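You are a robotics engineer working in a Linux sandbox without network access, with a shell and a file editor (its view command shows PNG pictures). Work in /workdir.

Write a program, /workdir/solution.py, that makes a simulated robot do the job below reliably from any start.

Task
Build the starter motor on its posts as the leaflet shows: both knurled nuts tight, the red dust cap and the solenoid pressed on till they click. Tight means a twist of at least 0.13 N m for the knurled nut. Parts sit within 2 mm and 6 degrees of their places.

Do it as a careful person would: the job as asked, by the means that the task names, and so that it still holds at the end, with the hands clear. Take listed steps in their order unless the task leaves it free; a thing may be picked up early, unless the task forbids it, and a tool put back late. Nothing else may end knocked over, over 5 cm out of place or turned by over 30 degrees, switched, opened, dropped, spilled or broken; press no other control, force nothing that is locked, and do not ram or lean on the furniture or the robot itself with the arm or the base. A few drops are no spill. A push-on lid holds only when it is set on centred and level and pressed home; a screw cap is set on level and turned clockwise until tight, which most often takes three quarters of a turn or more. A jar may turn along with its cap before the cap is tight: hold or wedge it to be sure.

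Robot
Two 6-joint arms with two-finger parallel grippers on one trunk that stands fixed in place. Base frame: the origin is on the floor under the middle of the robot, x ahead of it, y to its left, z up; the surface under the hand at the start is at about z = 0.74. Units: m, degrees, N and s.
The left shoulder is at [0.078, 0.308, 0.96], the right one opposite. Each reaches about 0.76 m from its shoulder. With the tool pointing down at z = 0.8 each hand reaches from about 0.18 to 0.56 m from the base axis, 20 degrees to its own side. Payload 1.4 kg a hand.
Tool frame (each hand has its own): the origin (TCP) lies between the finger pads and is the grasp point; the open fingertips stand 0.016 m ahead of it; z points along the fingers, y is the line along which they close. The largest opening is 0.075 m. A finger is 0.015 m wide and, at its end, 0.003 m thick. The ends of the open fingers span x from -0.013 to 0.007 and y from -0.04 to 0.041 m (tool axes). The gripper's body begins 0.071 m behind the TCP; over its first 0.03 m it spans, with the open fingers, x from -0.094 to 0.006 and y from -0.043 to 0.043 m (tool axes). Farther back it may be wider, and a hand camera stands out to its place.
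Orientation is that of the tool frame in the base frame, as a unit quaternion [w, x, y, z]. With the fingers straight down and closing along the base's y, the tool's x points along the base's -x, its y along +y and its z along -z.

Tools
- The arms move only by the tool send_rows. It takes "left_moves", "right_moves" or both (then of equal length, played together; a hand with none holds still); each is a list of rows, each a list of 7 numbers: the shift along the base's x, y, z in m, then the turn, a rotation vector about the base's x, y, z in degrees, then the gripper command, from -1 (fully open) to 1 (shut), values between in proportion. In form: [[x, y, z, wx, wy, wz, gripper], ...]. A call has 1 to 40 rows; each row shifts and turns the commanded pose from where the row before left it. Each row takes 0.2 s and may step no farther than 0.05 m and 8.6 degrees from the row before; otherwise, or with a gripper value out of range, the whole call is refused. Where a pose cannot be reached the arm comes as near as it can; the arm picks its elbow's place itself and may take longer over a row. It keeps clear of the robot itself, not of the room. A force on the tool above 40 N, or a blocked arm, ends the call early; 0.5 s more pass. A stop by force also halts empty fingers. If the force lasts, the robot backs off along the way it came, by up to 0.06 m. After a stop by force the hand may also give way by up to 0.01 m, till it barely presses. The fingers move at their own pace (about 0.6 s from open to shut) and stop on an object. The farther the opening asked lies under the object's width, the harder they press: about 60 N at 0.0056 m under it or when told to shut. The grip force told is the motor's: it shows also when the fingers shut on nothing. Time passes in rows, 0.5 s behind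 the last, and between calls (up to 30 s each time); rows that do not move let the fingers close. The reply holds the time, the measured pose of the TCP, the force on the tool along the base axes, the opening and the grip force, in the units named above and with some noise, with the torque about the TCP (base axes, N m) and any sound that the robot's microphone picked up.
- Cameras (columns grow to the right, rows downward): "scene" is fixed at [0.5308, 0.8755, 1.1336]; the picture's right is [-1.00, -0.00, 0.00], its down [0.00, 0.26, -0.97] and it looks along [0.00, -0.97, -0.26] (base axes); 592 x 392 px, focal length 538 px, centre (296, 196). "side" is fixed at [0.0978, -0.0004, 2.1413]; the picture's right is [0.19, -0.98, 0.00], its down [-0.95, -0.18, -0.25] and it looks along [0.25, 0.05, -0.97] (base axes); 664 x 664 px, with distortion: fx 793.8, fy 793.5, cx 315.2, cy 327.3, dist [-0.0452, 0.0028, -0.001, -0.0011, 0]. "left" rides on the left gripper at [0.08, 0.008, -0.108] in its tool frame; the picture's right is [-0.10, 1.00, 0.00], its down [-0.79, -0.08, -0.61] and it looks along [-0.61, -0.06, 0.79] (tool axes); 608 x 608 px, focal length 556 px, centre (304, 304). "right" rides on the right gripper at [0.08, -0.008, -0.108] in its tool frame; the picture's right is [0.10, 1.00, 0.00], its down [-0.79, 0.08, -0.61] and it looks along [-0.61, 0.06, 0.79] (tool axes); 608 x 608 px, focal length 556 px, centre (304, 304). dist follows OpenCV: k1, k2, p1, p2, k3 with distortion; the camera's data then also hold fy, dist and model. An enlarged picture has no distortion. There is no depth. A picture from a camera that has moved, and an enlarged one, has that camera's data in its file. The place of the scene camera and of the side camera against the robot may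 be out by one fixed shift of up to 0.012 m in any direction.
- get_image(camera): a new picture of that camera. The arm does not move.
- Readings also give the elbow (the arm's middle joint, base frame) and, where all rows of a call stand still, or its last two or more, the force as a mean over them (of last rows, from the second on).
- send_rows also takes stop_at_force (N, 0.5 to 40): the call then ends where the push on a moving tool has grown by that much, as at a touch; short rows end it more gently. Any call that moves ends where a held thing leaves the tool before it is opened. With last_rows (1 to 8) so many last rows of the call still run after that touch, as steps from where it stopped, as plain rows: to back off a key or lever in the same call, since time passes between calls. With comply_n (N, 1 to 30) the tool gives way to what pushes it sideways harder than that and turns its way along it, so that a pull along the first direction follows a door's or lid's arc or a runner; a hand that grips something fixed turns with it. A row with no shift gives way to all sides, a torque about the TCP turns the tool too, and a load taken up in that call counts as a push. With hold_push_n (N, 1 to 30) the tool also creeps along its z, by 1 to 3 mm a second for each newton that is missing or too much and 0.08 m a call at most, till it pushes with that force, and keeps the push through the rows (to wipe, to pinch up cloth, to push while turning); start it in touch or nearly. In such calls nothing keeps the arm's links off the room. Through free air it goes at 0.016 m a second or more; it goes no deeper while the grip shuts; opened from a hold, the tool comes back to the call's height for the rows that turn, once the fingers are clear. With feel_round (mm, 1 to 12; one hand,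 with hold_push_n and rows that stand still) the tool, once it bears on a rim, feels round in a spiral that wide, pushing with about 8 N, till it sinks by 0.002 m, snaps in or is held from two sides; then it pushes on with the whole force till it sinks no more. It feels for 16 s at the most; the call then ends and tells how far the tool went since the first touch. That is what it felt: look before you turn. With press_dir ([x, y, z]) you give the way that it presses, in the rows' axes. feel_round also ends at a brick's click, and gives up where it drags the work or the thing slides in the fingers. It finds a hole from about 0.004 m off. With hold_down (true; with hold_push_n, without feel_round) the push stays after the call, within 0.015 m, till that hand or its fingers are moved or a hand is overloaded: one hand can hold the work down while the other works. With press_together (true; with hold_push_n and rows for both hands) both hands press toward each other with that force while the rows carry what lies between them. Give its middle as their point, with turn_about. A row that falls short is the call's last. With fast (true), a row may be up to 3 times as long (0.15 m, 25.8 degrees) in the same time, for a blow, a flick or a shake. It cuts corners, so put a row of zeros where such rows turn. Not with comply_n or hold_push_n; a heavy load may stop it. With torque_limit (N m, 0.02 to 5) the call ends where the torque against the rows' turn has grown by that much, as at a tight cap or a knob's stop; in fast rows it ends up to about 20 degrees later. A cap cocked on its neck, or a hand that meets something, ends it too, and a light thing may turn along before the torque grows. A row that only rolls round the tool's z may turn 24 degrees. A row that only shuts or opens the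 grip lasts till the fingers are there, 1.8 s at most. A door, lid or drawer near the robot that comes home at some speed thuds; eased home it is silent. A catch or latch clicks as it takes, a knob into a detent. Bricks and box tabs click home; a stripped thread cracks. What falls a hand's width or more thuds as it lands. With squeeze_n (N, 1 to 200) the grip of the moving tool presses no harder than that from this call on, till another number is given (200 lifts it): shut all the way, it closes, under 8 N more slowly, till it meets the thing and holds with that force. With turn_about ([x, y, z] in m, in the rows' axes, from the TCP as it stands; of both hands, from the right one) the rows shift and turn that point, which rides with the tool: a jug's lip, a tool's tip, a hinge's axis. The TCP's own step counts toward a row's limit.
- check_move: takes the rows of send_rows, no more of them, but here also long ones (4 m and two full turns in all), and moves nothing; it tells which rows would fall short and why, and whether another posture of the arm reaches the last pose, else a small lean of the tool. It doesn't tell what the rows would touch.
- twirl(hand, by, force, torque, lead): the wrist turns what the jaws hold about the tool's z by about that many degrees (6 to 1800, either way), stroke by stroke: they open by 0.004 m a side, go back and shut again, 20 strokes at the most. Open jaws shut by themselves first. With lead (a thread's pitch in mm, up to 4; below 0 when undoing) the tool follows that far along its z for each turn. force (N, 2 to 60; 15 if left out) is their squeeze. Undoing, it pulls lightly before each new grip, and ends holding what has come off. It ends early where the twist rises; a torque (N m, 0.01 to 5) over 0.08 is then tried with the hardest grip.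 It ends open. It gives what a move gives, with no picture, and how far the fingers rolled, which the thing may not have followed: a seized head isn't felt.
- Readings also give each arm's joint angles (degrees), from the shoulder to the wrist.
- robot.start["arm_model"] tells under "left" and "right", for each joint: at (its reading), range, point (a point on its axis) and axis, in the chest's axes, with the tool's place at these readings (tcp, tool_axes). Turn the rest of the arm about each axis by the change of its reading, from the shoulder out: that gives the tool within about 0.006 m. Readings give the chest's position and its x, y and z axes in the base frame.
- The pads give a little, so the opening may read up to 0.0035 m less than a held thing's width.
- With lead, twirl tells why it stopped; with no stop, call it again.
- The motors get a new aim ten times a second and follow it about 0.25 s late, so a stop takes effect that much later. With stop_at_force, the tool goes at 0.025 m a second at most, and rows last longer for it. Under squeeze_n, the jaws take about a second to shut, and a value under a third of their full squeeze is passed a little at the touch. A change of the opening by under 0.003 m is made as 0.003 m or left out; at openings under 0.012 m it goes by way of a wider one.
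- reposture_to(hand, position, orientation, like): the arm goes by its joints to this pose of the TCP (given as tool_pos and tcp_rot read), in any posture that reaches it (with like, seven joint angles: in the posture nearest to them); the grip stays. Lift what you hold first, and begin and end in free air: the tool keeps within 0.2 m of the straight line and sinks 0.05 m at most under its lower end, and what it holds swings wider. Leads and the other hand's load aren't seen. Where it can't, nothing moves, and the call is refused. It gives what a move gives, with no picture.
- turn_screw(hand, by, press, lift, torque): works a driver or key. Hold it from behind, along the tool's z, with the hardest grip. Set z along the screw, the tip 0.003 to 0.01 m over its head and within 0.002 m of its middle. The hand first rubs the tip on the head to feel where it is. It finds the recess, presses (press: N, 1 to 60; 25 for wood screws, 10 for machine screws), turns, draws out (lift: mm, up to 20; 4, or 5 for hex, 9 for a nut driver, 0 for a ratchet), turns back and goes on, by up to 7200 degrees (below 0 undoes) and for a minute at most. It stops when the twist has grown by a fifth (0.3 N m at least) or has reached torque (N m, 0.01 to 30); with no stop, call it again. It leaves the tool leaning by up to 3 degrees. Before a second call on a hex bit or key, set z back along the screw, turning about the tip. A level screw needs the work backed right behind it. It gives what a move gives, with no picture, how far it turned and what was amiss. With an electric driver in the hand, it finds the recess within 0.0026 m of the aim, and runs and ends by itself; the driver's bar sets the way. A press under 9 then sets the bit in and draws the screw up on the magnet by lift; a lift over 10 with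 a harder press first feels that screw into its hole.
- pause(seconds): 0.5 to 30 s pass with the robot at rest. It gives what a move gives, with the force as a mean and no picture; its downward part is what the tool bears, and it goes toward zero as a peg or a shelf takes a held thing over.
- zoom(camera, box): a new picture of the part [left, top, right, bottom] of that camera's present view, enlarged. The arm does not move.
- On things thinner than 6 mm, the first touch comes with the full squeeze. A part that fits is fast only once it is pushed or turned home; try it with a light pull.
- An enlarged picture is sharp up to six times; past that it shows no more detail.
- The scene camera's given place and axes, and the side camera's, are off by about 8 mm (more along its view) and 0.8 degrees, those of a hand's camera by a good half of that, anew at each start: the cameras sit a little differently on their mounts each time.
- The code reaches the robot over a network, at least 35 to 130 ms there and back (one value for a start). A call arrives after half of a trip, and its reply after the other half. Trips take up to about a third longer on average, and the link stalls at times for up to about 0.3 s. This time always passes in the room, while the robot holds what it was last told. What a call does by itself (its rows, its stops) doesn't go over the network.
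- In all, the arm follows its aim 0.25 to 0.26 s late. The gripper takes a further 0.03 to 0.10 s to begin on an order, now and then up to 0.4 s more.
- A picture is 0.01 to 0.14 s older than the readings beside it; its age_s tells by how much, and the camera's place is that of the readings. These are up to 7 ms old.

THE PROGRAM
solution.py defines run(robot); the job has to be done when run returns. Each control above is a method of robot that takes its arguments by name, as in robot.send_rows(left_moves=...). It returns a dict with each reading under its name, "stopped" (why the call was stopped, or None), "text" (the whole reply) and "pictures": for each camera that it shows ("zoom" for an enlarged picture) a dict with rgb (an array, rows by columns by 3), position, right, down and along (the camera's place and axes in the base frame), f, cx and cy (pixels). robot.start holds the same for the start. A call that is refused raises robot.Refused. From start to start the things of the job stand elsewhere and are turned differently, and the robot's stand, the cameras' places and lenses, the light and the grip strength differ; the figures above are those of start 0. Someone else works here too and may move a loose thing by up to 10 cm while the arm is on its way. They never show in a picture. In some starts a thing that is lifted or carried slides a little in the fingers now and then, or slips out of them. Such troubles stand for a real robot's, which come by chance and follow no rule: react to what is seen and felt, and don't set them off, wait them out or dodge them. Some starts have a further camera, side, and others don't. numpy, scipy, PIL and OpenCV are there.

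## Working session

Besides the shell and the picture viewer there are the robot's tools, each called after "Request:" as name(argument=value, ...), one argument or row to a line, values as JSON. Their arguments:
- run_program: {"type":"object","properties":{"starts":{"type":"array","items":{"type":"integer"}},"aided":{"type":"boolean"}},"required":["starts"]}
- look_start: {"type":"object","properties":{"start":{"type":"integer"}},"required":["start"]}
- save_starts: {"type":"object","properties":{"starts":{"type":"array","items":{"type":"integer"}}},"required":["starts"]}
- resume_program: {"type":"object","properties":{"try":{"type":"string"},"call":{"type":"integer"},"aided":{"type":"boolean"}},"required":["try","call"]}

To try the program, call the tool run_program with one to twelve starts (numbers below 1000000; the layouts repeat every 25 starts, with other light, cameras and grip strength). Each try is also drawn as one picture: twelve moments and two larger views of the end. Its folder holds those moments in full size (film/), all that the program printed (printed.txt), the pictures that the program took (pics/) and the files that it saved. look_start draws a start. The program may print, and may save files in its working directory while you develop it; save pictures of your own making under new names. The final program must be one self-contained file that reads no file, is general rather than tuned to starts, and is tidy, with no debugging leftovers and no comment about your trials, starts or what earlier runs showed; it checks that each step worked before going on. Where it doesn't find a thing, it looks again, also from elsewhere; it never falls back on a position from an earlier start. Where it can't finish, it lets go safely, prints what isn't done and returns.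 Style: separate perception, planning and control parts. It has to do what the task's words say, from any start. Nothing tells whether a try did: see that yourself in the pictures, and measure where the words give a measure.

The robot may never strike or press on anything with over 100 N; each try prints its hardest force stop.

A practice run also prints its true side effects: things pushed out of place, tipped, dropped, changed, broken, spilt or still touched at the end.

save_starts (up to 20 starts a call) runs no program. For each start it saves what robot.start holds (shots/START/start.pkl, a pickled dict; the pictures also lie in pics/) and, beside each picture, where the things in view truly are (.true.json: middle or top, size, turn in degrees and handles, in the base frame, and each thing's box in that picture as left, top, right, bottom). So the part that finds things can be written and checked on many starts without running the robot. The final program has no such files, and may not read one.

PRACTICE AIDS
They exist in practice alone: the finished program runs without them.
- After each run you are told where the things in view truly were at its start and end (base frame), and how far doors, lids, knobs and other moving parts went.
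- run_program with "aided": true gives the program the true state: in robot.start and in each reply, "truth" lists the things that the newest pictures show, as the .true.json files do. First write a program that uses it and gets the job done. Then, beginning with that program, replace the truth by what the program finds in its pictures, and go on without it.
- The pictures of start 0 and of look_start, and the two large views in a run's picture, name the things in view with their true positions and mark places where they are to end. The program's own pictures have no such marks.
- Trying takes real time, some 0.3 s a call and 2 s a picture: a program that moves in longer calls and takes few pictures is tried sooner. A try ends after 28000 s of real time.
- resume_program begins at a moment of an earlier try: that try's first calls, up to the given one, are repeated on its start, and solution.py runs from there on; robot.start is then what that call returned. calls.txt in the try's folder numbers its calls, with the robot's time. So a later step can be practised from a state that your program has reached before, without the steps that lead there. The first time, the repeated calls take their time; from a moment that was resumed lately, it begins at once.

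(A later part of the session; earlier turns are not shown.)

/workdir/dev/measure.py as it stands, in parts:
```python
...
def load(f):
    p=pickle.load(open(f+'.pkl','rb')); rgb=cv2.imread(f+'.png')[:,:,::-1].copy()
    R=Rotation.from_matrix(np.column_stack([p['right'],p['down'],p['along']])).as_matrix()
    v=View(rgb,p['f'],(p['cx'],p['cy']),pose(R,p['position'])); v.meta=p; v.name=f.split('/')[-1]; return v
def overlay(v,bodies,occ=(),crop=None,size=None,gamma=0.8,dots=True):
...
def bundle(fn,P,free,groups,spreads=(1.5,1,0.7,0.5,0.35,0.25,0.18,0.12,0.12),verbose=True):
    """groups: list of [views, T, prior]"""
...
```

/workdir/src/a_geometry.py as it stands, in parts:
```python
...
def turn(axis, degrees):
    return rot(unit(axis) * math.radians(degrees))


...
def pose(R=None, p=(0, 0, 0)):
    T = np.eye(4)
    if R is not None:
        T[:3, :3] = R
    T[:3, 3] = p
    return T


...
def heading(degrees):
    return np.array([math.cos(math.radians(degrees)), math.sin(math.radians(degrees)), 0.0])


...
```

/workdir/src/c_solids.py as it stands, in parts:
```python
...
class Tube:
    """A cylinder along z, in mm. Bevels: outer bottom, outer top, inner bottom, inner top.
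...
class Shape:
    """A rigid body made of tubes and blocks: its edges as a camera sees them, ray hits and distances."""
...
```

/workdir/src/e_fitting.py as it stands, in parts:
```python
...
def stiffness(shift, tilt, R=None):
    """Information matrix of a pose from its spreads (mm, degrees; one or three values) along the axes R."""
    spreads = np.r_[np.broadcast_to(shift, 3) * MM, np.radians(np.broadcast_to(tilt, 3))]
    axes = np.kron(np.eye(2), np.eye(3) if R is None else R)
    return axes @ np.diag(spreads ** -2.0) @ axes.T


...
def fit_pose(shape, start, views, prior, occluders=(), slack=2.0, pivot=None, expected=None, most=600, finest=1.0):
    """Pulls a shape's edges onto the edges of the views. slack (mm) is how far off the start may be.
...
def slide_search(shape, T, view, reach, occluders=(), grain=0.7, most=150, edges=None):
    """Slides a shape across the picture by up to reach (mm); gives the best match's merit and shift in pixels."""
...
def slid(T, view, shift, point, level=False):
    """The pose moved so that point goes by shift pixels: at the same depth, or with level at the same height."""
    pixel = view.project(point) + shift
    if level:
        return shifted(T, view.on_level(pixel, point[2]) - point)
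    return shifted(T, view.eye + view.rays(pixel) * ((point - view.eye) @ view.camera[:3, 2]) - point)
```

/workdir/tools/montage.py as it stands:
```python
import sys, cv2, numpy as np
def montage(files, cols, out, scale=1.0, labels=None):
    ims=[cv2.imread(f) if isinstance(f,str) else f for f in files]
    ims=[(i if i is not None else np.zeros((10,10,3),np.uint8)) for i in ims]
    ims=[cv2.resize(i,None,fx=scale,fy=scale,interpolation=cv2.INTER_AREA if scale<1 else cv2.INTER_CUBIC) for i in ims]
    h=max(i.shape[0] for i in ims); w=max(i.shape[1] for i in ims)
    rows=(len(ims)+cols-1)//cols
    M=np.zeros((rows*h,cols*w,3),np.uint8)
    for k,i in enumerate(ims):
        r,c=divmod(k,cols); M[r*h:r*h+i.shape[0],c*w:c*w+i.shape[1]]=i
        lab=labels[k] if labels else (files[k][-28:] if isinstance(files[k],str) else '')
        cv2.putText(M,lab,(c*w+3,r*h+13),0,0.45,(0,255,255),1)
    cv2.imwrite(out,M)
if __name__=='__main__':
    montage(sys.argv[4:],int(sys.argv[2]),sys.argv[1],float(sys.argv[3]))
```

View /workdir/scratch/m1.png

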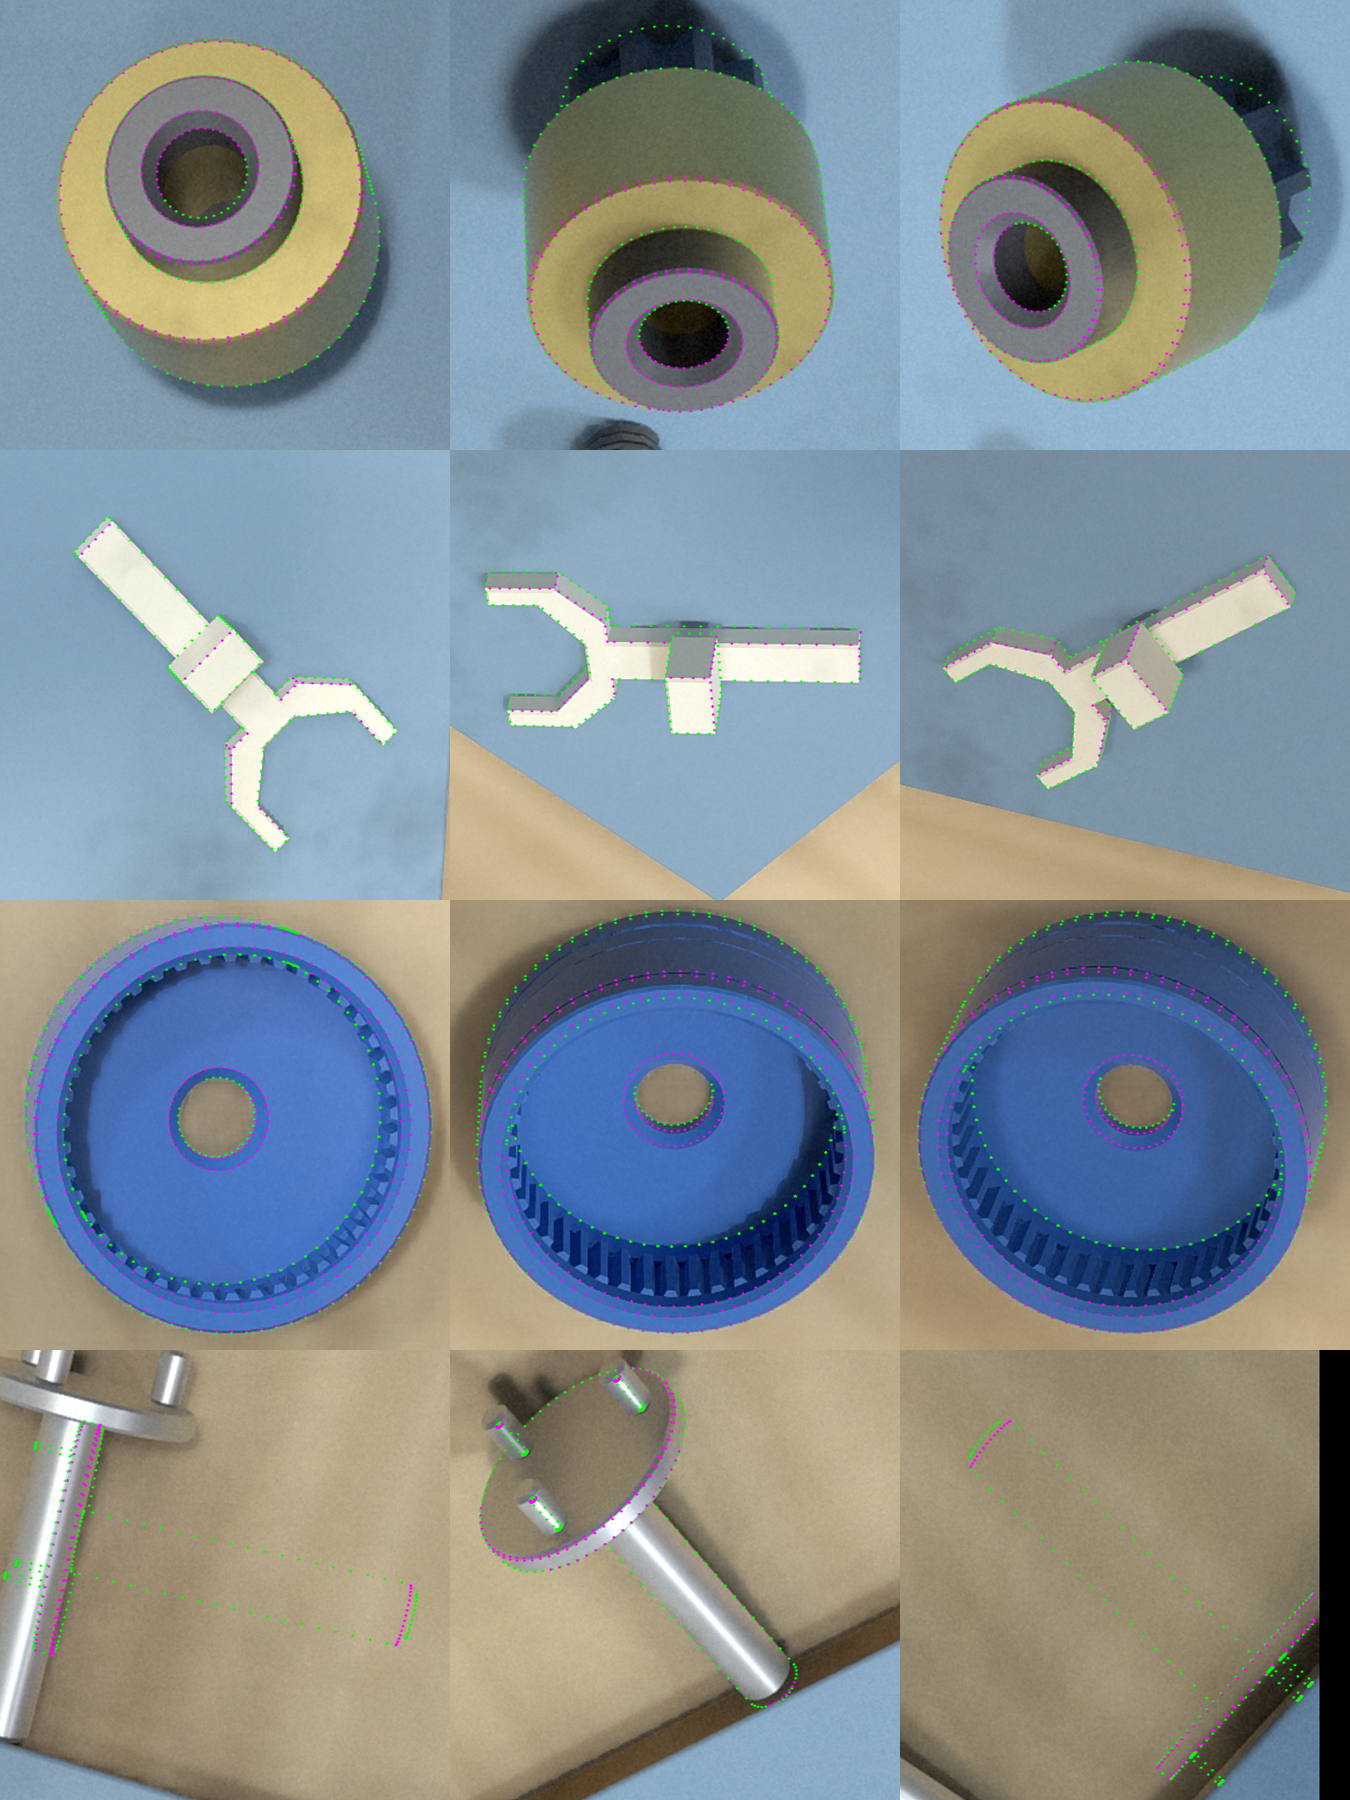

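```bash
cd /workdir; time python3 scratch/mp.py gear_c starter field brush end_b
```

```text
gear_cover_plate7
scores [0.73 0.87 0.83]
z1=3.16(0.14) z2=5.20(0.10) rb=9.99(0.03) bore=5.53(0.04) bi=1.48(0.05)
starter_armature8
scores [0.59 0.55 0.63]
R=19.93(0.22) rg=4.35(0.33) z0=9.86(0.79) rs=5.04(0.76) z1=23.22(0.63) rw=17.62(0.23) z2=29.04(0.58) z3=67.63(0.37) z4=73.92(0.28) rc=11.58(0.16) z5=88.67(0.19) rt=3.66(0.07) bt=0.37(0.15)
field_frame9
scores [0.84 0.85 0.84]
H=80.23(0.17) bore=26.36(0.04) bi=1.22(0.04) z1=66.14(0.15) rm=22.17(0.07) bm=1.07(0.06)
brush_plate10
scores [0.7  0.77 0.79]
z1=4.62(0.11) z2=5.49(0.08) bore=13.21(0.04) x0=14.63(0.04) x1=23.61(0.05) w=4.99(0.03) c0=12.84(0.05) cw=3.74(0.05) cz0=7.49(0.17) cz1=13.09(0.12)
end_bracket11
scores [0.76 0.74 0.73]
R=29.84(0.06) z2=14.00(0.10) bore=4.26(0.05) rb=10.00(0.04) re=7.84(0.04) ze=9.57(0.18) be=3.39(0.05) aw=6.59(0.11)
real	0m14.613s
user	0m14.539s
sys	0m0.248s
```

View /workdir/scratch/m1.png

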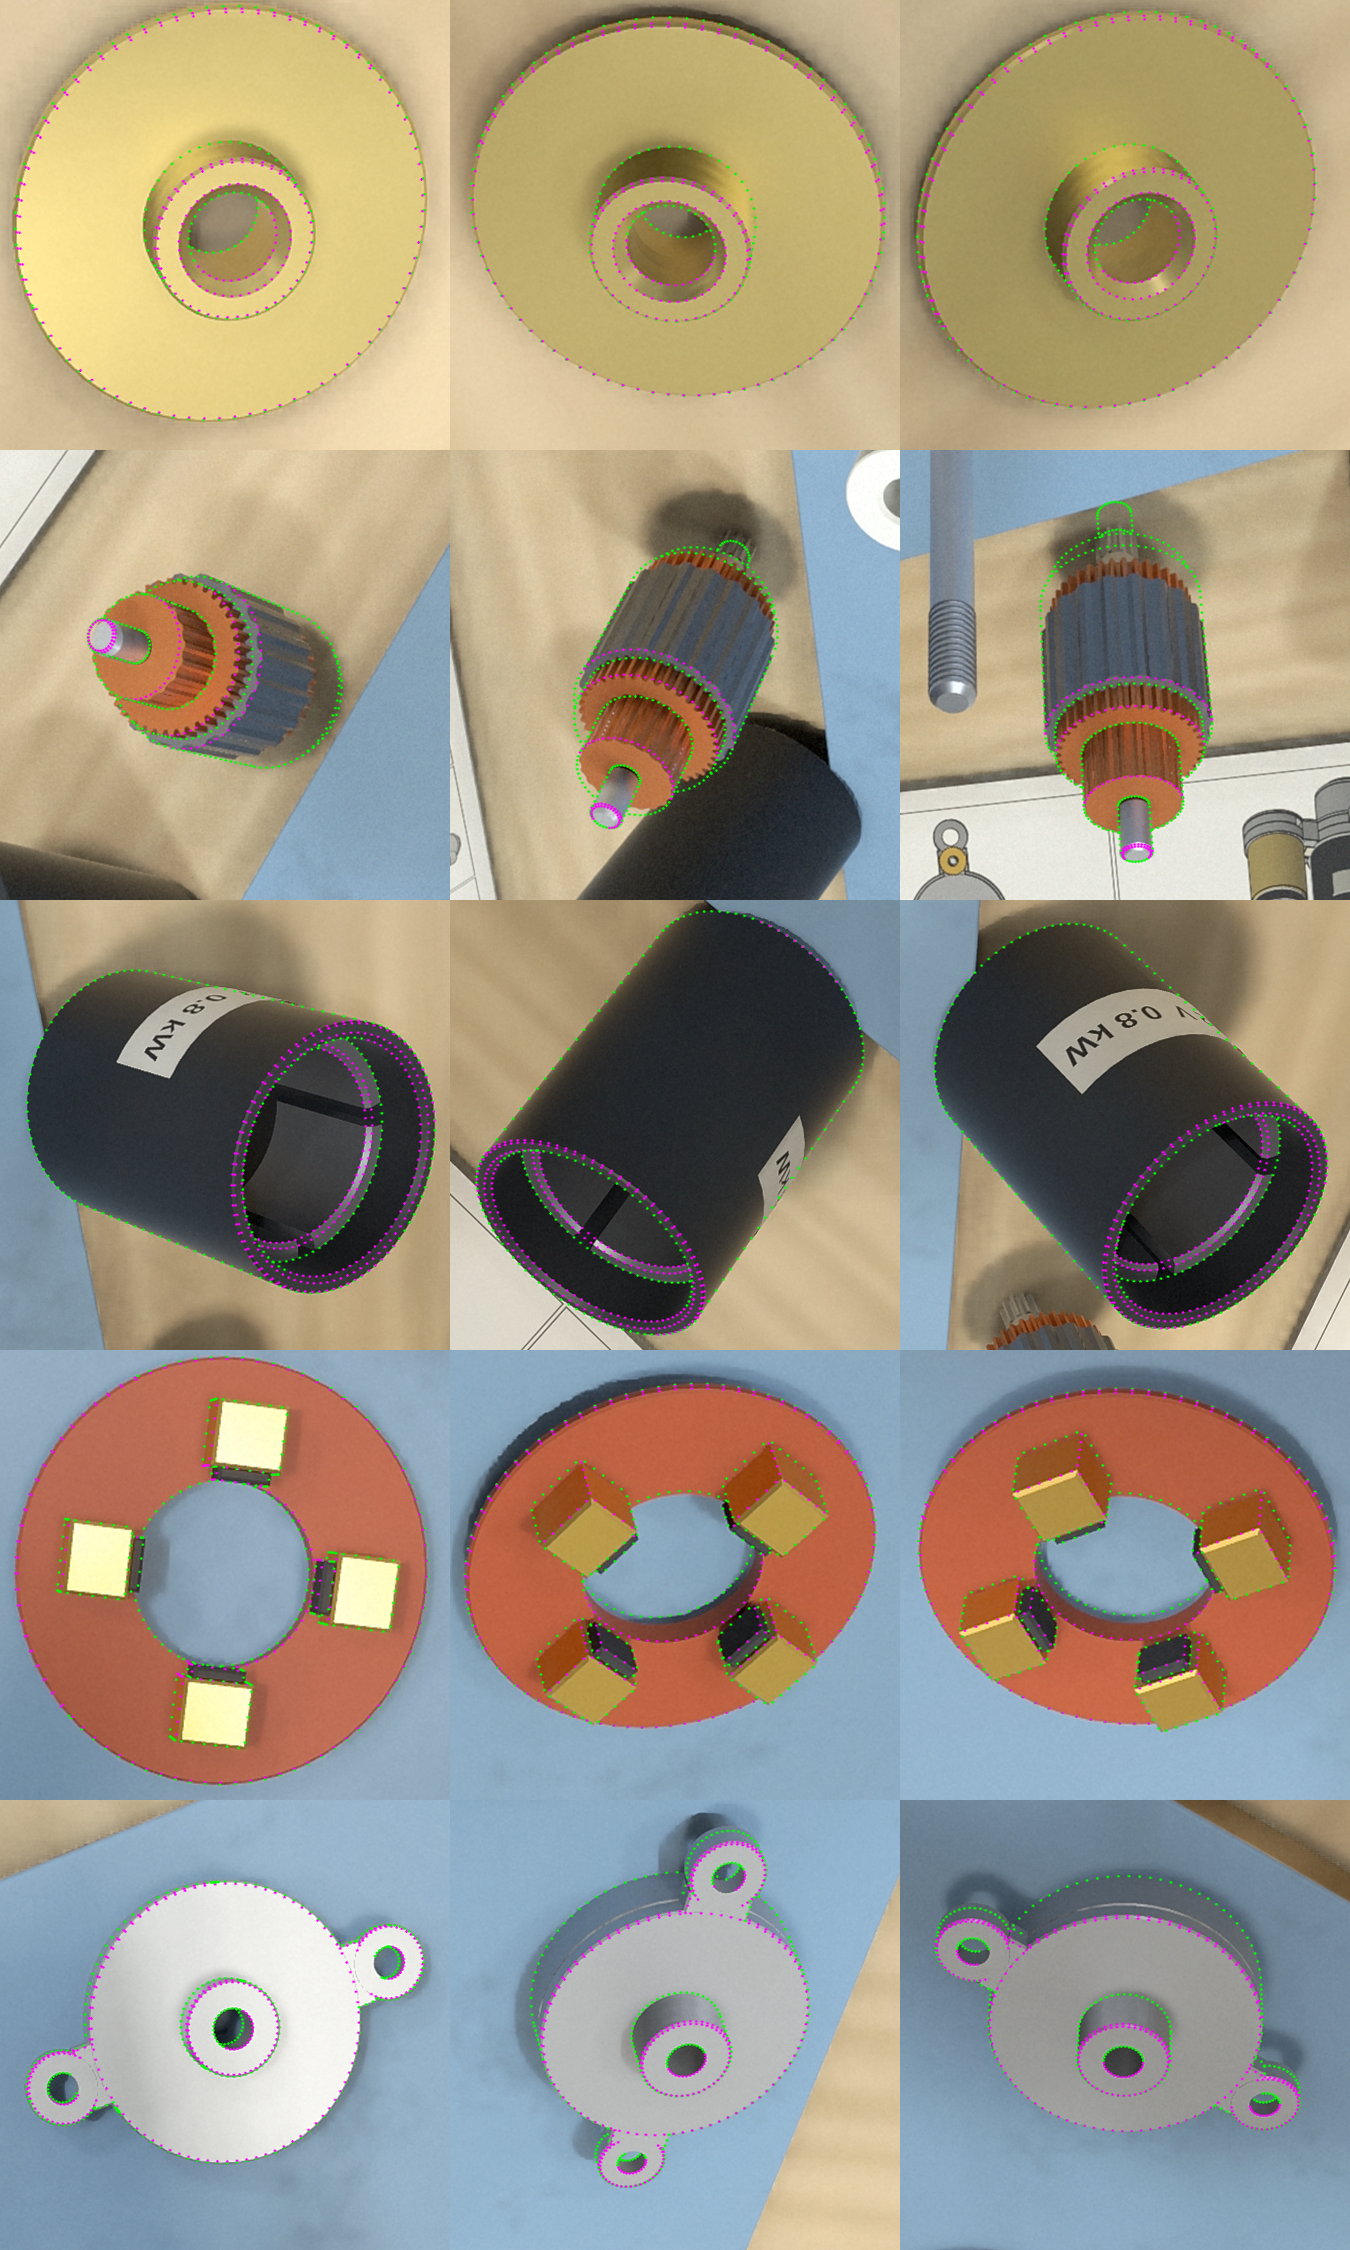

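```bash
cd /workdir; python3 scratch/mp.py sol cap knur planet_g return; cp scratch/m1.png scratch/m2.png; ls runs/006_start0/ph/*.png | xargs -n1 basename | tr '\n' ' '; python3 - <<'EOF'
import pickle,numpy as np
for s in range(25):
    st=pickle.load(open(f'/workdir/shots/{s}/start.pkl','rb'))
    p=st['pictures']; print(s,np.round(p['scene']['position'],2),np.round(p['scene']['along'],2),round(p['scene']['f']),p['scene']['rgb'].shape[:2],np.round(p['side']['position'],2),round(p['side']['f']),round(p['left']['f']),p['left']['rgb'].shape[:2], np.round(st['chest position'],3) if 'chest position' in st else '')
EOF
```

```text
solenoid
scores [0.8  0.86 0.83]
z1=45.78(0.14) bore=10.71(0.07) bi=1.97(0.07) rk=18.93(0.08) z2=59.07(0.22) bk=1.69(0.21) rt=3.14(0.10) z3=62.16(0.46) H=69.33(0.22) ty=9.52(0.11) rn=4.94(0.78)
cap
scores [0.98 0.85 0.83]
H=12.10(0.24) zg=10.66(0.28) bt=0.92(0.05)
knurled_nut14
scores [0.77 0.83 0.79]
R=9.26(0.19) bore=3.37(0.08)
planet_gear4
scores [0.69 0.68 0.67]
R=8.22(0.21) bore=2.56(0.07)
return_spring13
scores [0.74 0.82 0.83]
R=6.29(0.13) bore=5.94(0.14)
brush_plate10_scene.png brush_plate10_side.png end_bracket11_scene.png end_bracket11_side.png field_frame9_scene.png field_frame9_side.png gear_cover_plate7_scene.png gear_cover_plate7_side.png housing0_scene.png housing1_scene.png housing1_side.png housing2_scene.png housing3_scene.png knurled_nut14_scene.png knurled_nut14_side.png knurled_nut15_scene.png knurled_nut15_side.png pinion_drive0_scene.png pinion_drive0_side.png planet_carrier3_scene.png planet_carrier3_side.png planet_gear4_scene.png planet_gear4_side.png planet_gear5_scene.png planet_gear5_side.png planet_gear6_scene.png planet_gear6_side.png return_spring13_scene.png return_spring13_side.png ring_gear2_scene.png ring_gear2_side.png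 scene.png shift_fork1_scene.png shift_fork1_side.png side.png solenoid_plunger12_scene.png solenoid_plunger12_side.png starter_armature8_side.png 0 [0.53 0.88 1.13] [ 0.   -0.97 -0.26] 538 (392, 592) [ 0.1  -0.    2.14] 794 556 (608, 608) [ 0.   -0.    0.96]
1 [0.18 0.81 1.17] [ 0.32 -0.86 -0.39] 501 (392, 592) [0.25 0.01 1.8 ] 609 556 (608, 608) [-0.   -0.    0.96]
2 [0.86 0.71 1.26] [-0.56 -0.71 -0.42] 492 (392, 592) [0.19 0.37 1.74] 742 556 (608, 608) [-0.    0.    0.96]
3 [0.04 0.88 1.26] [ 0.38 -0.82 -0.43] 485 (392, 592) [0.45 0.11 1.81] 781 556 (608, 608) [ 0.   -0.    0.96]
4 [-0.05  0.81  1.18] [ 0.42 -0.85 -0.32] 524 (392, 592) [0.27 0.26 1.8 ] 631 556 (608, 608) [-0.   -0.    0.96]
5 [0.01 0.85 1.08] [ 0.38 -0.91 -0.19] 538 (392, 592) [-0.01  0.24  2.13] 882 556 (608, 608) [-0.   -0.    0.96]
6 [0.11 0.87 1.11] [ 0.38 -0.87 -0.3 ] 437 (392, 592) [ 0.53 -0.11  1.86] 700 556 (608, 608) [-0.   -0.    0.96]
7 [0.83 0.69 1.24] [-0.55 -0.73 -0.4 ] 509 (392, 592) [0.24 0.25 1.79] 625 556 (608, 608) [ 0.   -0.    0.96]
8 [0.53 0.91 1.31] [-0.03 -0.89 -0.45] 538 (392, 592) [0.25 0.14 1.87] 732 556 (608, 608) [0.   0.   0.96]
9 [0.6  0.78 1.2 ] [-0.2  -0.9  -0.38] 476 (392, 592) [-0.02  0.21  2.05] 882 556 (608, 608) [0.   0.   0.96]
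10 [0.94 0.8  1.29] [-0.52 -0.74 -0.43] 524 (392, 592) [0.23 0.32 1.84] 781 556 (608, 608) [-0.    0.    0.96]
11 [0.13 0.73 1.21] [ 0.26 -0.88 -0.41] 538 (392, 592) [ 0.56 -0.1   1.75] 627 556 (608, 608) [-0.    0.    0.96]
12 [0.35 0.86 1.22] [ 0.09 -0.9  -0.42] 538 (392, 592) [0.05 0.04 2.12] 882 556 (608, 608) [-0.    0.    0.96]
13 [0.16 0.91 1.1 ] [ 0.32 -0.91 -0.26] 494 (392, 592) [0.66 0.17 1.8 ] 738 556 (608, 608) [ 0.   -0.    0.96]
14 [0.25 0.82 1.29] [ 0.2  -0.81 -0.55] 473 (392, 592) [ 0.4  -0.19  2.18] 882 556 (608, 608) [-0.   -0.    0.96]
15 [0.1  0.77 1.28] [ 0.43 -0.78 -0.45] 506 (392, 592) [ 0.32 -0.28  1.8 ] 679 556 (608, 608) [-0.   -0.    0.96]
16 [0.16 0.94 1.17] [ 0.21 -0.9  -0.37] 538 (392, 592) [0.18 0.31 1.8 ] 562 556 (608, 608) [0.   0.   0.96]
17 [0.78 0.83 1.13] [-0.5  -0.82 -0.28] 507 (392, 592) [0.21 0.13 1.79] 668 556 (608, 608) [ 0.   -0.    0.96]
18 [0.11 0.82 1.13] [ 0.38 -0.88 -0.28] 508 (392, 592) [0.19 0.3  1.75] 773 556 (608, 608) [-0.    0.    0.96]
19 [0.   0.74 1.12] [ 0.55 -0.78 -0.28] 472 (392, 592) [0.63 0.06 1.78] 678 556 (608, 608) [ 0.   -0.    0.96]
20 [0.09 0.92 1.09] [ 0.26 -0.94 -0.22] 532 (392, 592) [0.03 0.04 1.79] 796 556 (608, 608) [-0.   -0.    0.96]
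21 [0.18 0.81 1.18] [ 0.13 -0.91 -0.38] 537 (392, 592) [0.18 0.2  1.8 ] 695 556 (608, 608) [0.   0.   0.96]
22 [-0.05  0.85  1.09] [ 0.52 -0.83 -0.21] 538 (392, 592) [0.17 0.08 1.8 ] 710 556 (608, 608) [-0.    0.    0.96]
23 [0.03 0.85 1.13] [ 0.32 -0.91 -0.26] 538 (392, 592) [ 0.66 -0.03  2.09] 870 556 (608, 608) [ 0.   -0.    0.96]
24 [0.6  0.84 1.27] [-0.13 -0.91 -0.39] 538 (392, 592) [0.14 0.14 1.8 ] 638 556 (608, 608) [-0.    0.    0.96]
```

```bash
cd /workdir; ls runs/006_start{1,9}/ph/{starter,planet_c,solenoid_p}*scene.png; python3 tools/montage.py scratch/m1.png 3 0.9 runs/006_start{1,9}/ph/starter*scene.png runs/006_start{0,9}/ph/planet_c*scene.png runs/006_start{0,1,9}/ph/solenoid_p*scene.png runs/006_start0/ph/{brush,gear_c}*scene.png
```

```text
runs/006_start1/ph/planet_carrier3_scene.png
runs/006_start1/ph/solenoid_plunger12_scene.png
runs/006_start1/ph/starter_armature8_scene.png
runs/006_start9/ph/planet_carrier3_scene.png
runs/006_start9/ph/solenoid_plunger12_scene.png
runs/006_start9/ph/starter_armature8_scene.png
```

View /workdir/scratch/m1.png

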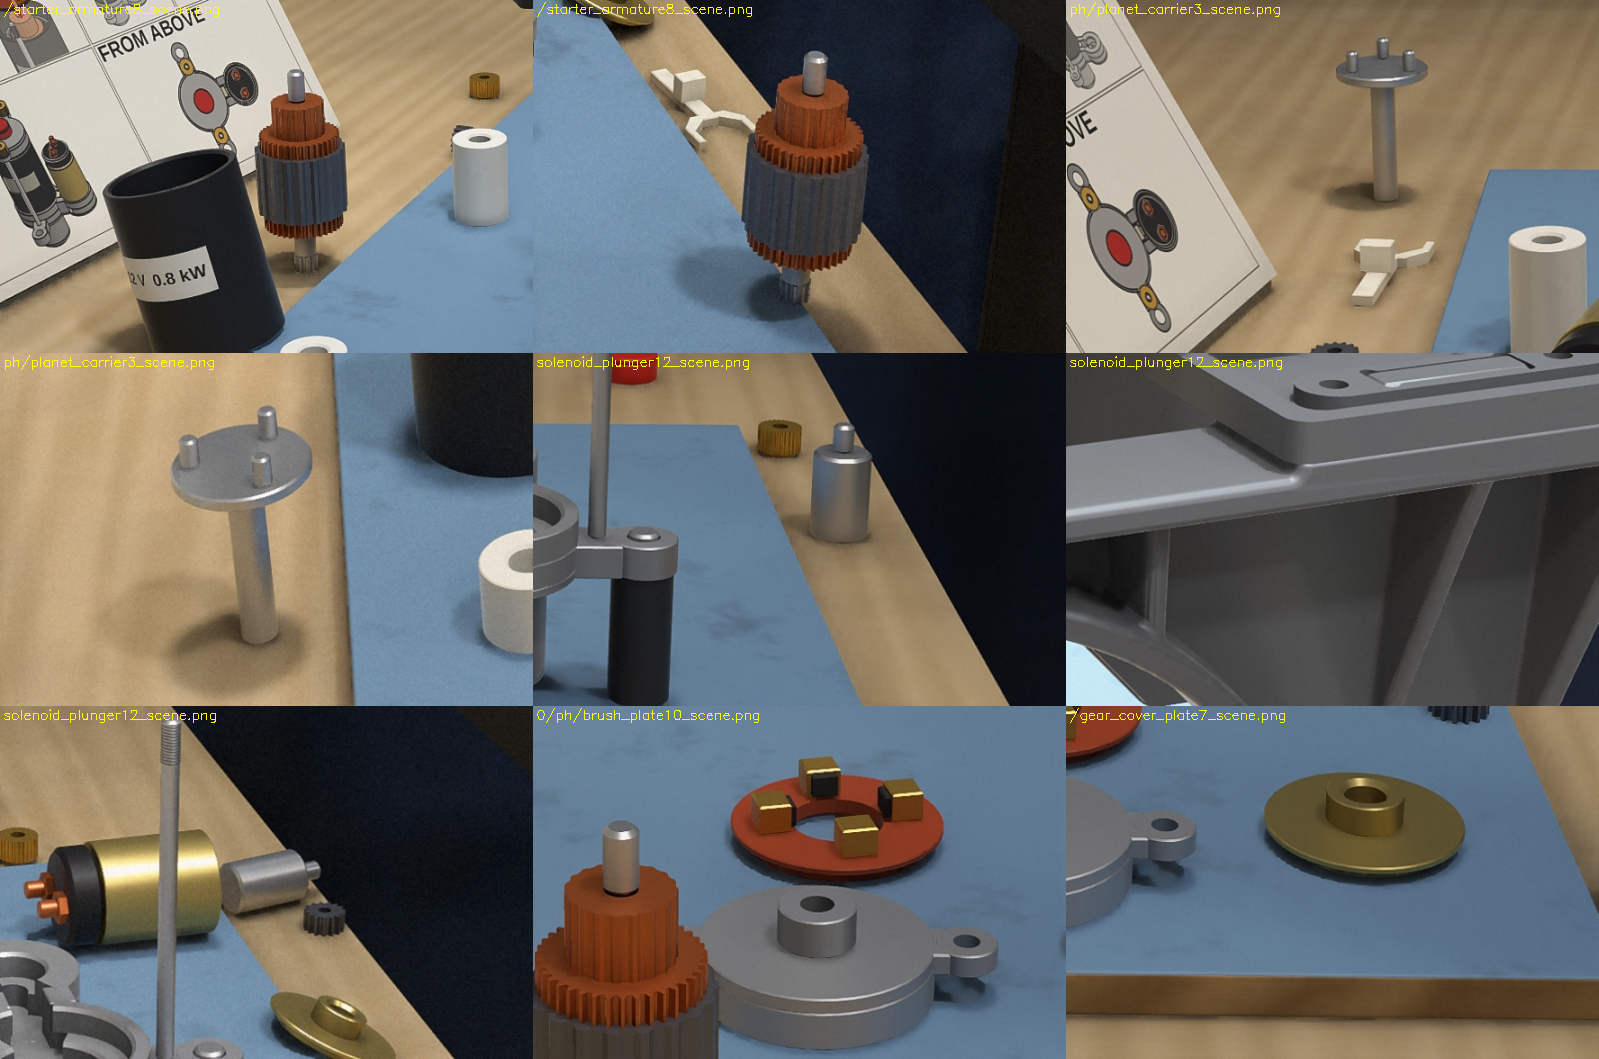

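```bash
cd /workdir; cat > scratch/mq.py <<'EOF'
import sys,json; sys.path.insert(0,'/workdir/scratch')
from mp import *
import mp
def plunger(p):
    return Shape([Tube(p['R'],0,p['z1'],'s',bevels=(p['b0'],p['bk'])),Tube(p['rp'],p['z1'],p['H'],'s',bevels=(0,p['bt']))])
def tr(s):
    out={}
    for f in glob.glob(f'shots/{s}/pics/*.true.json'):
        j=json.load(open(f)); j=j if isinstance(j,list) else j.get('things',j)
        for e in j: out.setdefault(e['name'],e)
    return out
def go(fn,P,fixed,name,files,spins=(0,)):
    sh=fn(P); Gs=[]
    for s,f in files:
        z=load(f'runs/006_start{s}/ph/{f}'); e=tr(s)[name]; c=np.array(e['centre']); cands=[]
        for az in (range(0,360,15) if e['tilt']>5 else (0,)):
          for sp in spins:
            R=turn(heading(az+90),e['tilt'])@turn(EZ,sp); T=pose(R,c-R@sh.middle)
            m,sft=slide_search(sh,T,z,25,grain=.5); cands.append((m,slid(T,z,sft,c)))
        cands.sort(key=lambda a:-a[0]); best=max((fit_pose(sh,T,[z],stiffness(5,1.5 if e['tilt']<5 else 5),slack=2) for m,T in cands[:4]),key=lambda r:r.score)
        Gs.append([[z],best.T,stiffness(3,1)])
    free=[k for k in P if k not in fixed.split()]; bev=[k for k in free if k in 'bi bo bt bp bm bk b0'.split()]
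    print(name); bundle(fn,P,[k for k in free if k not in bev],Gs,(1.5,1,1,.7,.5,.35,.25),verbose=False)
    bundle(fn,P,free,Gs,(.3,.25,.2,.2)); sh=fn(P)
    return [overlay(g[0][0],[(sh,g[1])],crop=sh.radius/MM*1.05,size=500) for g in Gs]
ims=go(armature,dict(R=20.7,H=102,rg=5.2,z0=8,rs=5,z1=20,rw=18.2,z2=27,z3=64,z4=72,rc=12,z5=88,rt=4,bt=1),'H','starter armature',[(1,'starter_armature8_scene'),(9,'starter_armature8_scene')])
ims+=go(carrier,dict(R=18.5,H=67,rs=5,z1=56,z2=59,bo=1,rp=2.3,bp=.6,pc=13.5),'H','planet carrier',[(0,'planet_carrier3_scene'),(9,'planet_carrier3_scene')],range(0,120,10))
ims+=go(plunger,dict(R=11,H=45,z1=35,b0=.5,bk=1.5,rp=4,bt=1),'H','solenoid plunger',[(0,'solenoid_plunger12_scene'),(9,'solenoid_plunger12_scene')])
montage(ims,3,'scratch/m1.png')
EOF
python3 scratch/mq.py
```

```text
starter armature
scores [0.71 0.7 ]
R=21.39(0.11) rg=5.54(0.21) z0=8.88(0.35) rs=5.19(0.24) z1=21.90(0.62) rw=18.82(0.16) z2=26.11(0.35) z3=64.26(0.25) z4=71.07(0.20) rc=12.46(0.11) z5=86.99(0.17) rt=4.03(0.09) bt=1.23(0.19)
planet carrier
scores [0.74 0.63]
R=18.84(0.09) rs=4.94(0.07) z1=55.70(0.14) z2=58.91(0.12) bo=1.95(0.30) rp=2.08(0.07) bp=0.15(0.13) pc=13.76(0.10)
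solenoid plunger
scores [0.75 0.68]
R=11.02(0.08) z1=34.17(0.20) b0=0.58(0.22) bk=1.30(0.17) rp=3.89(0.13) bt=1.25(0.28)
```

View /workdir/scratch/m1.png

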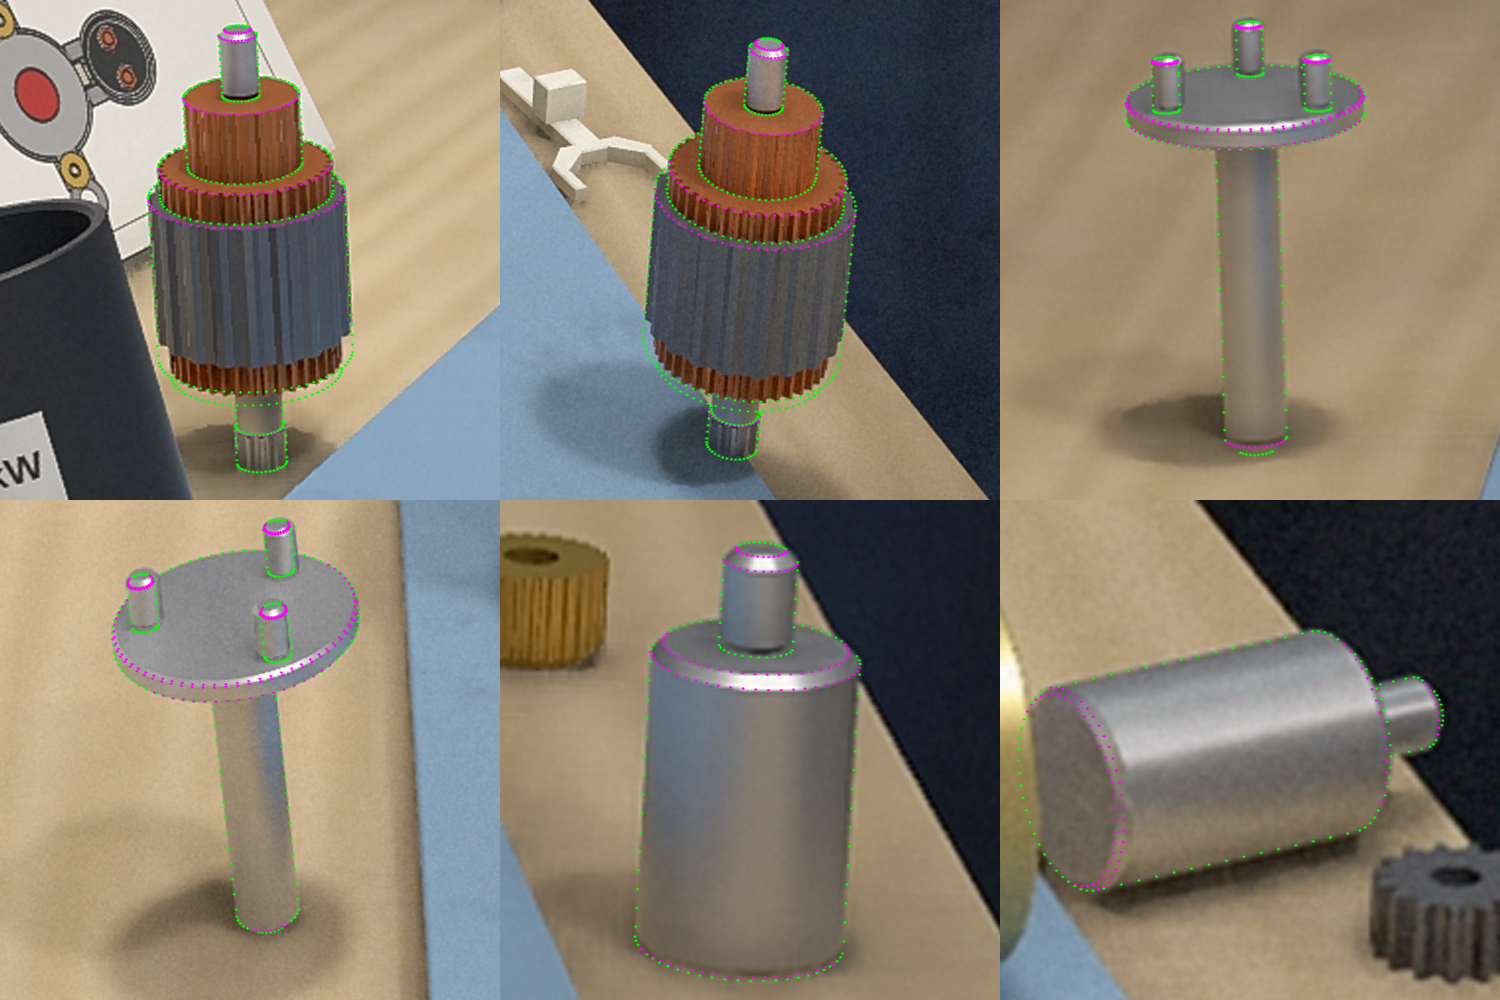

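```bash
cd /workdir; sed -i 's/z1=20,rw=18.2,z2=27,z3=64,z4=72/z1=25,rw=18.6,z2=32,z3=64,z4=71/' scratch/mq.py; python3 scratch/mq.py | head -3; P=runs/009_start1/ph; python3 tools/montage.py scratch/m2.png 3 1.0 $P/housingb_left[0123].png $P/housingb_right[12].png
```

```text
starter armature
scores [0.79 0.77]
R=21.38(0.10) rg=5.52(0.21) z0=8.90(0.33) rs=5.15(0.18) z1=24.51(0.33) rw=18.83(0.14) z2=32.13(0.31) z3=64.29(0.25) z4=71.08(0.20) rc=12.45(0.11) z5=87.00(0.17) rt=4.02(0.09) bt=1.23(0.19)
```

View /workdir/scratch/m2.png

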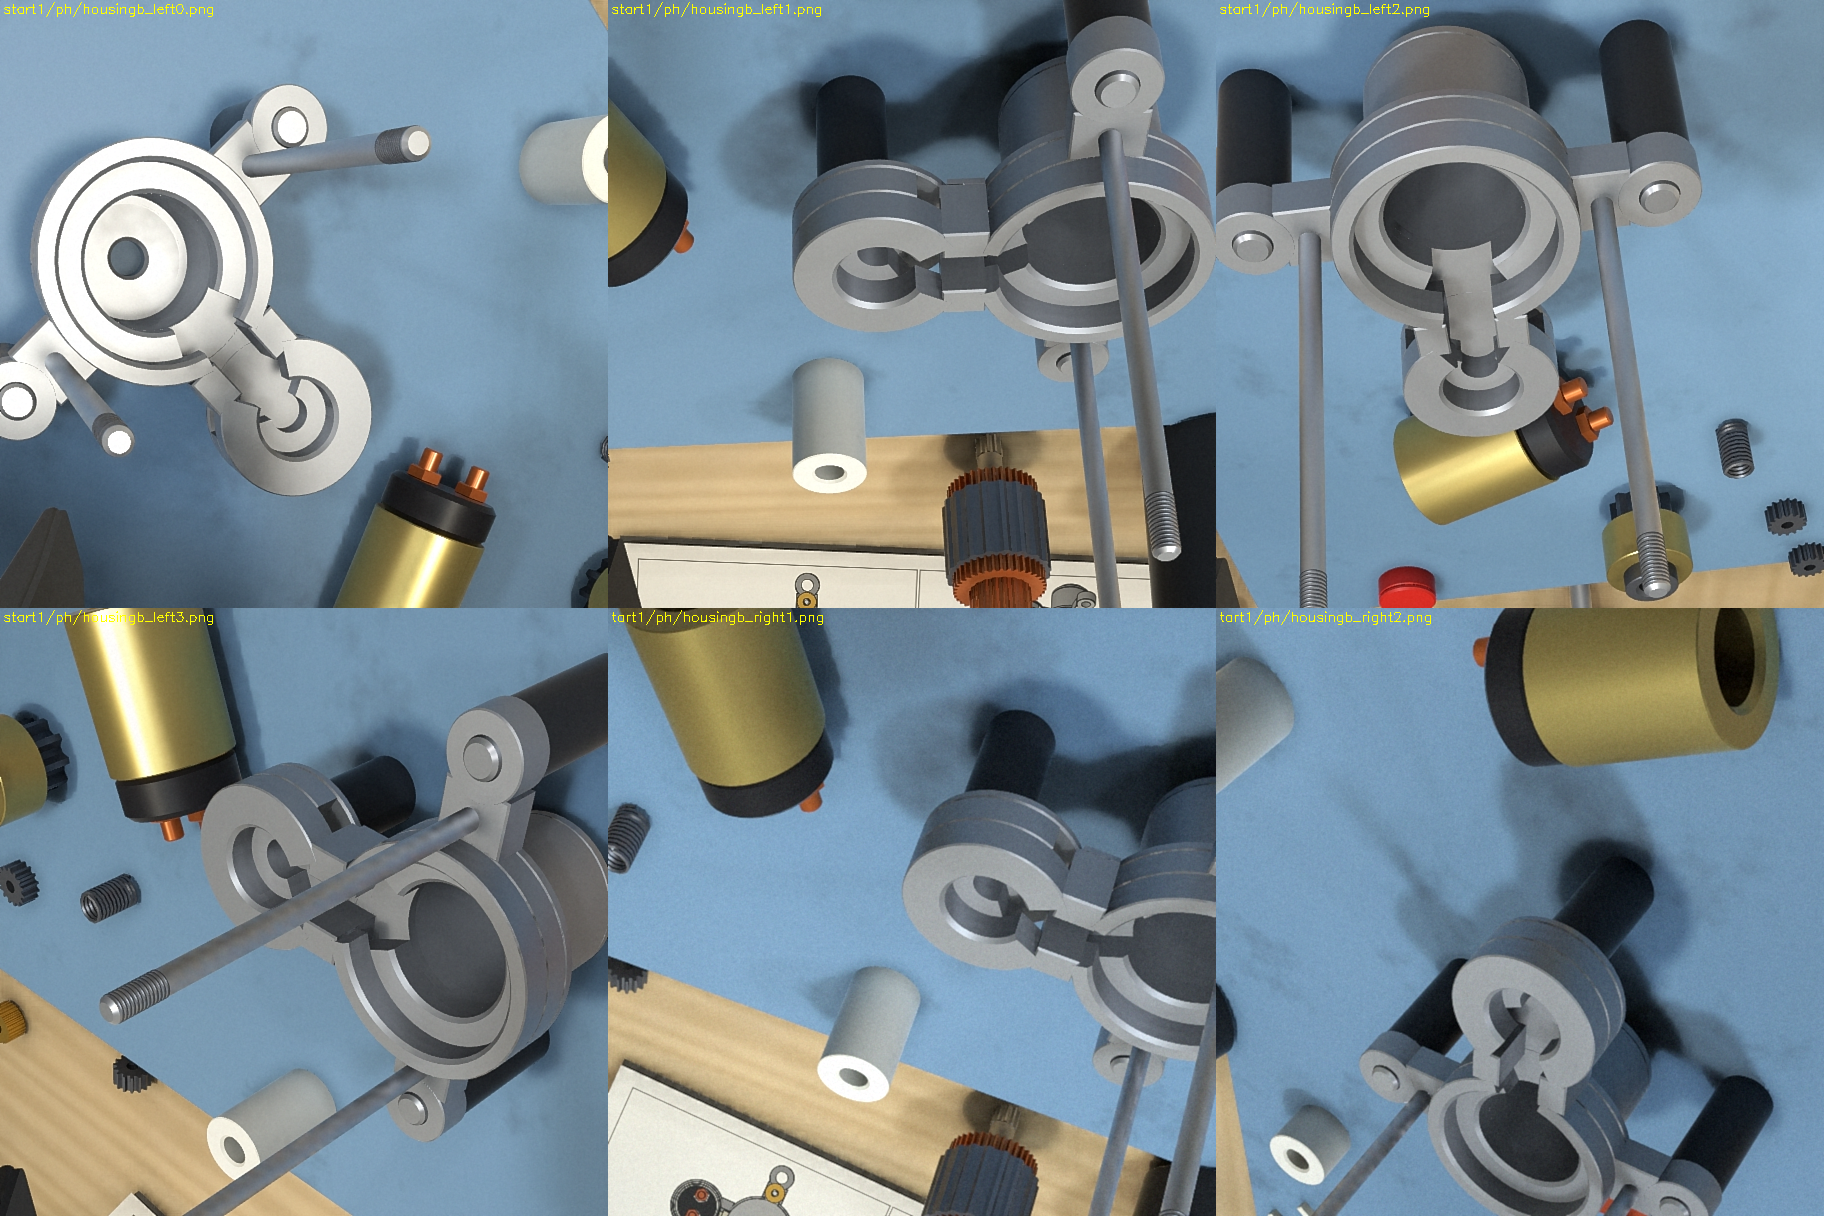

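```bash
cd /workdir
cat > scratch/mh2.py <<'EOF'
import sys; sys.path.insert(0,'/workdir/dev'); sys.path.insert(0,'/workdir/scratch')
from measure import *; import mh
P,HP=pickle.load(open('scratch/hposes.pkl','rb'))
P.update(bv=.5,bi=1.2,sbi=1.2,sbv=.4,stb=1.0,R=32,ztop=62.5,rb=26.3,sb=11.3,sr=23,szt=62.5,rs=3,rp=10)
G=[[[load('runs/009_start1/ph/'+n)],T,stiffness(20,5)] for n,T in HP]
free=[k for k in P if k not in ('stud','zfl','zp','szs','bv','sbv','stb')]
bundle(mh.fn,P,free,G,(.3,.25,.2,.2,.15,.15,.15,.15)); sh=mh.fn(P)
pickle.dump((P,[(g[0][0].name,g[1]) for g in G]),open('scratch/hposes2.pkl','wb'))
montage([overlay(g[0][0],[(sh,g[1])],crop=62,size=900) for g in G if g[0][0].name in ('housingb_left0','housingb_left1')],2,'scratch/m2.png')
EOF
python3 scratch/mh2.py
```

```text
scores [0.79 0.77 0.74 0.75 0.74 0.71 0.7  0.76 0.79 0.75 0.79 0.74 0.74 0.74 0.68 0.74]
R=32.00(0.02) ztop=63.31(0.06) zg=53.30(0.07) zb=43.23(0.08) rb=26.20(0.02) zs=54.39(0.07) r2=18.56(0.04) rl=22.42(0.07) zl=7.70(0.14) zf=11.32(0.20) rs=2.89(0.01) zst=170.19(0.11) post=52.96(0.03) rp=9.85(0.03) zlug=54.36(0.06) aw=9.08(0.04) sy=-57.98(0.04) sr=22.96(0.02) sb=11.35(0.03) szt=63.29(0.06) sb2=5.55(0.03) szb=43.28(0.08) szg=54.33(0.06) bi=1.22(0.03) sbi=1.20(0.04) rpin=5.42(0.03) zpin=54.68(0.09) py=-64.05(0.07) bw=15.49(0.05) sw=6.59(0.09) zbr=62.83(0.10) rlug=10.91(0.02)
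```

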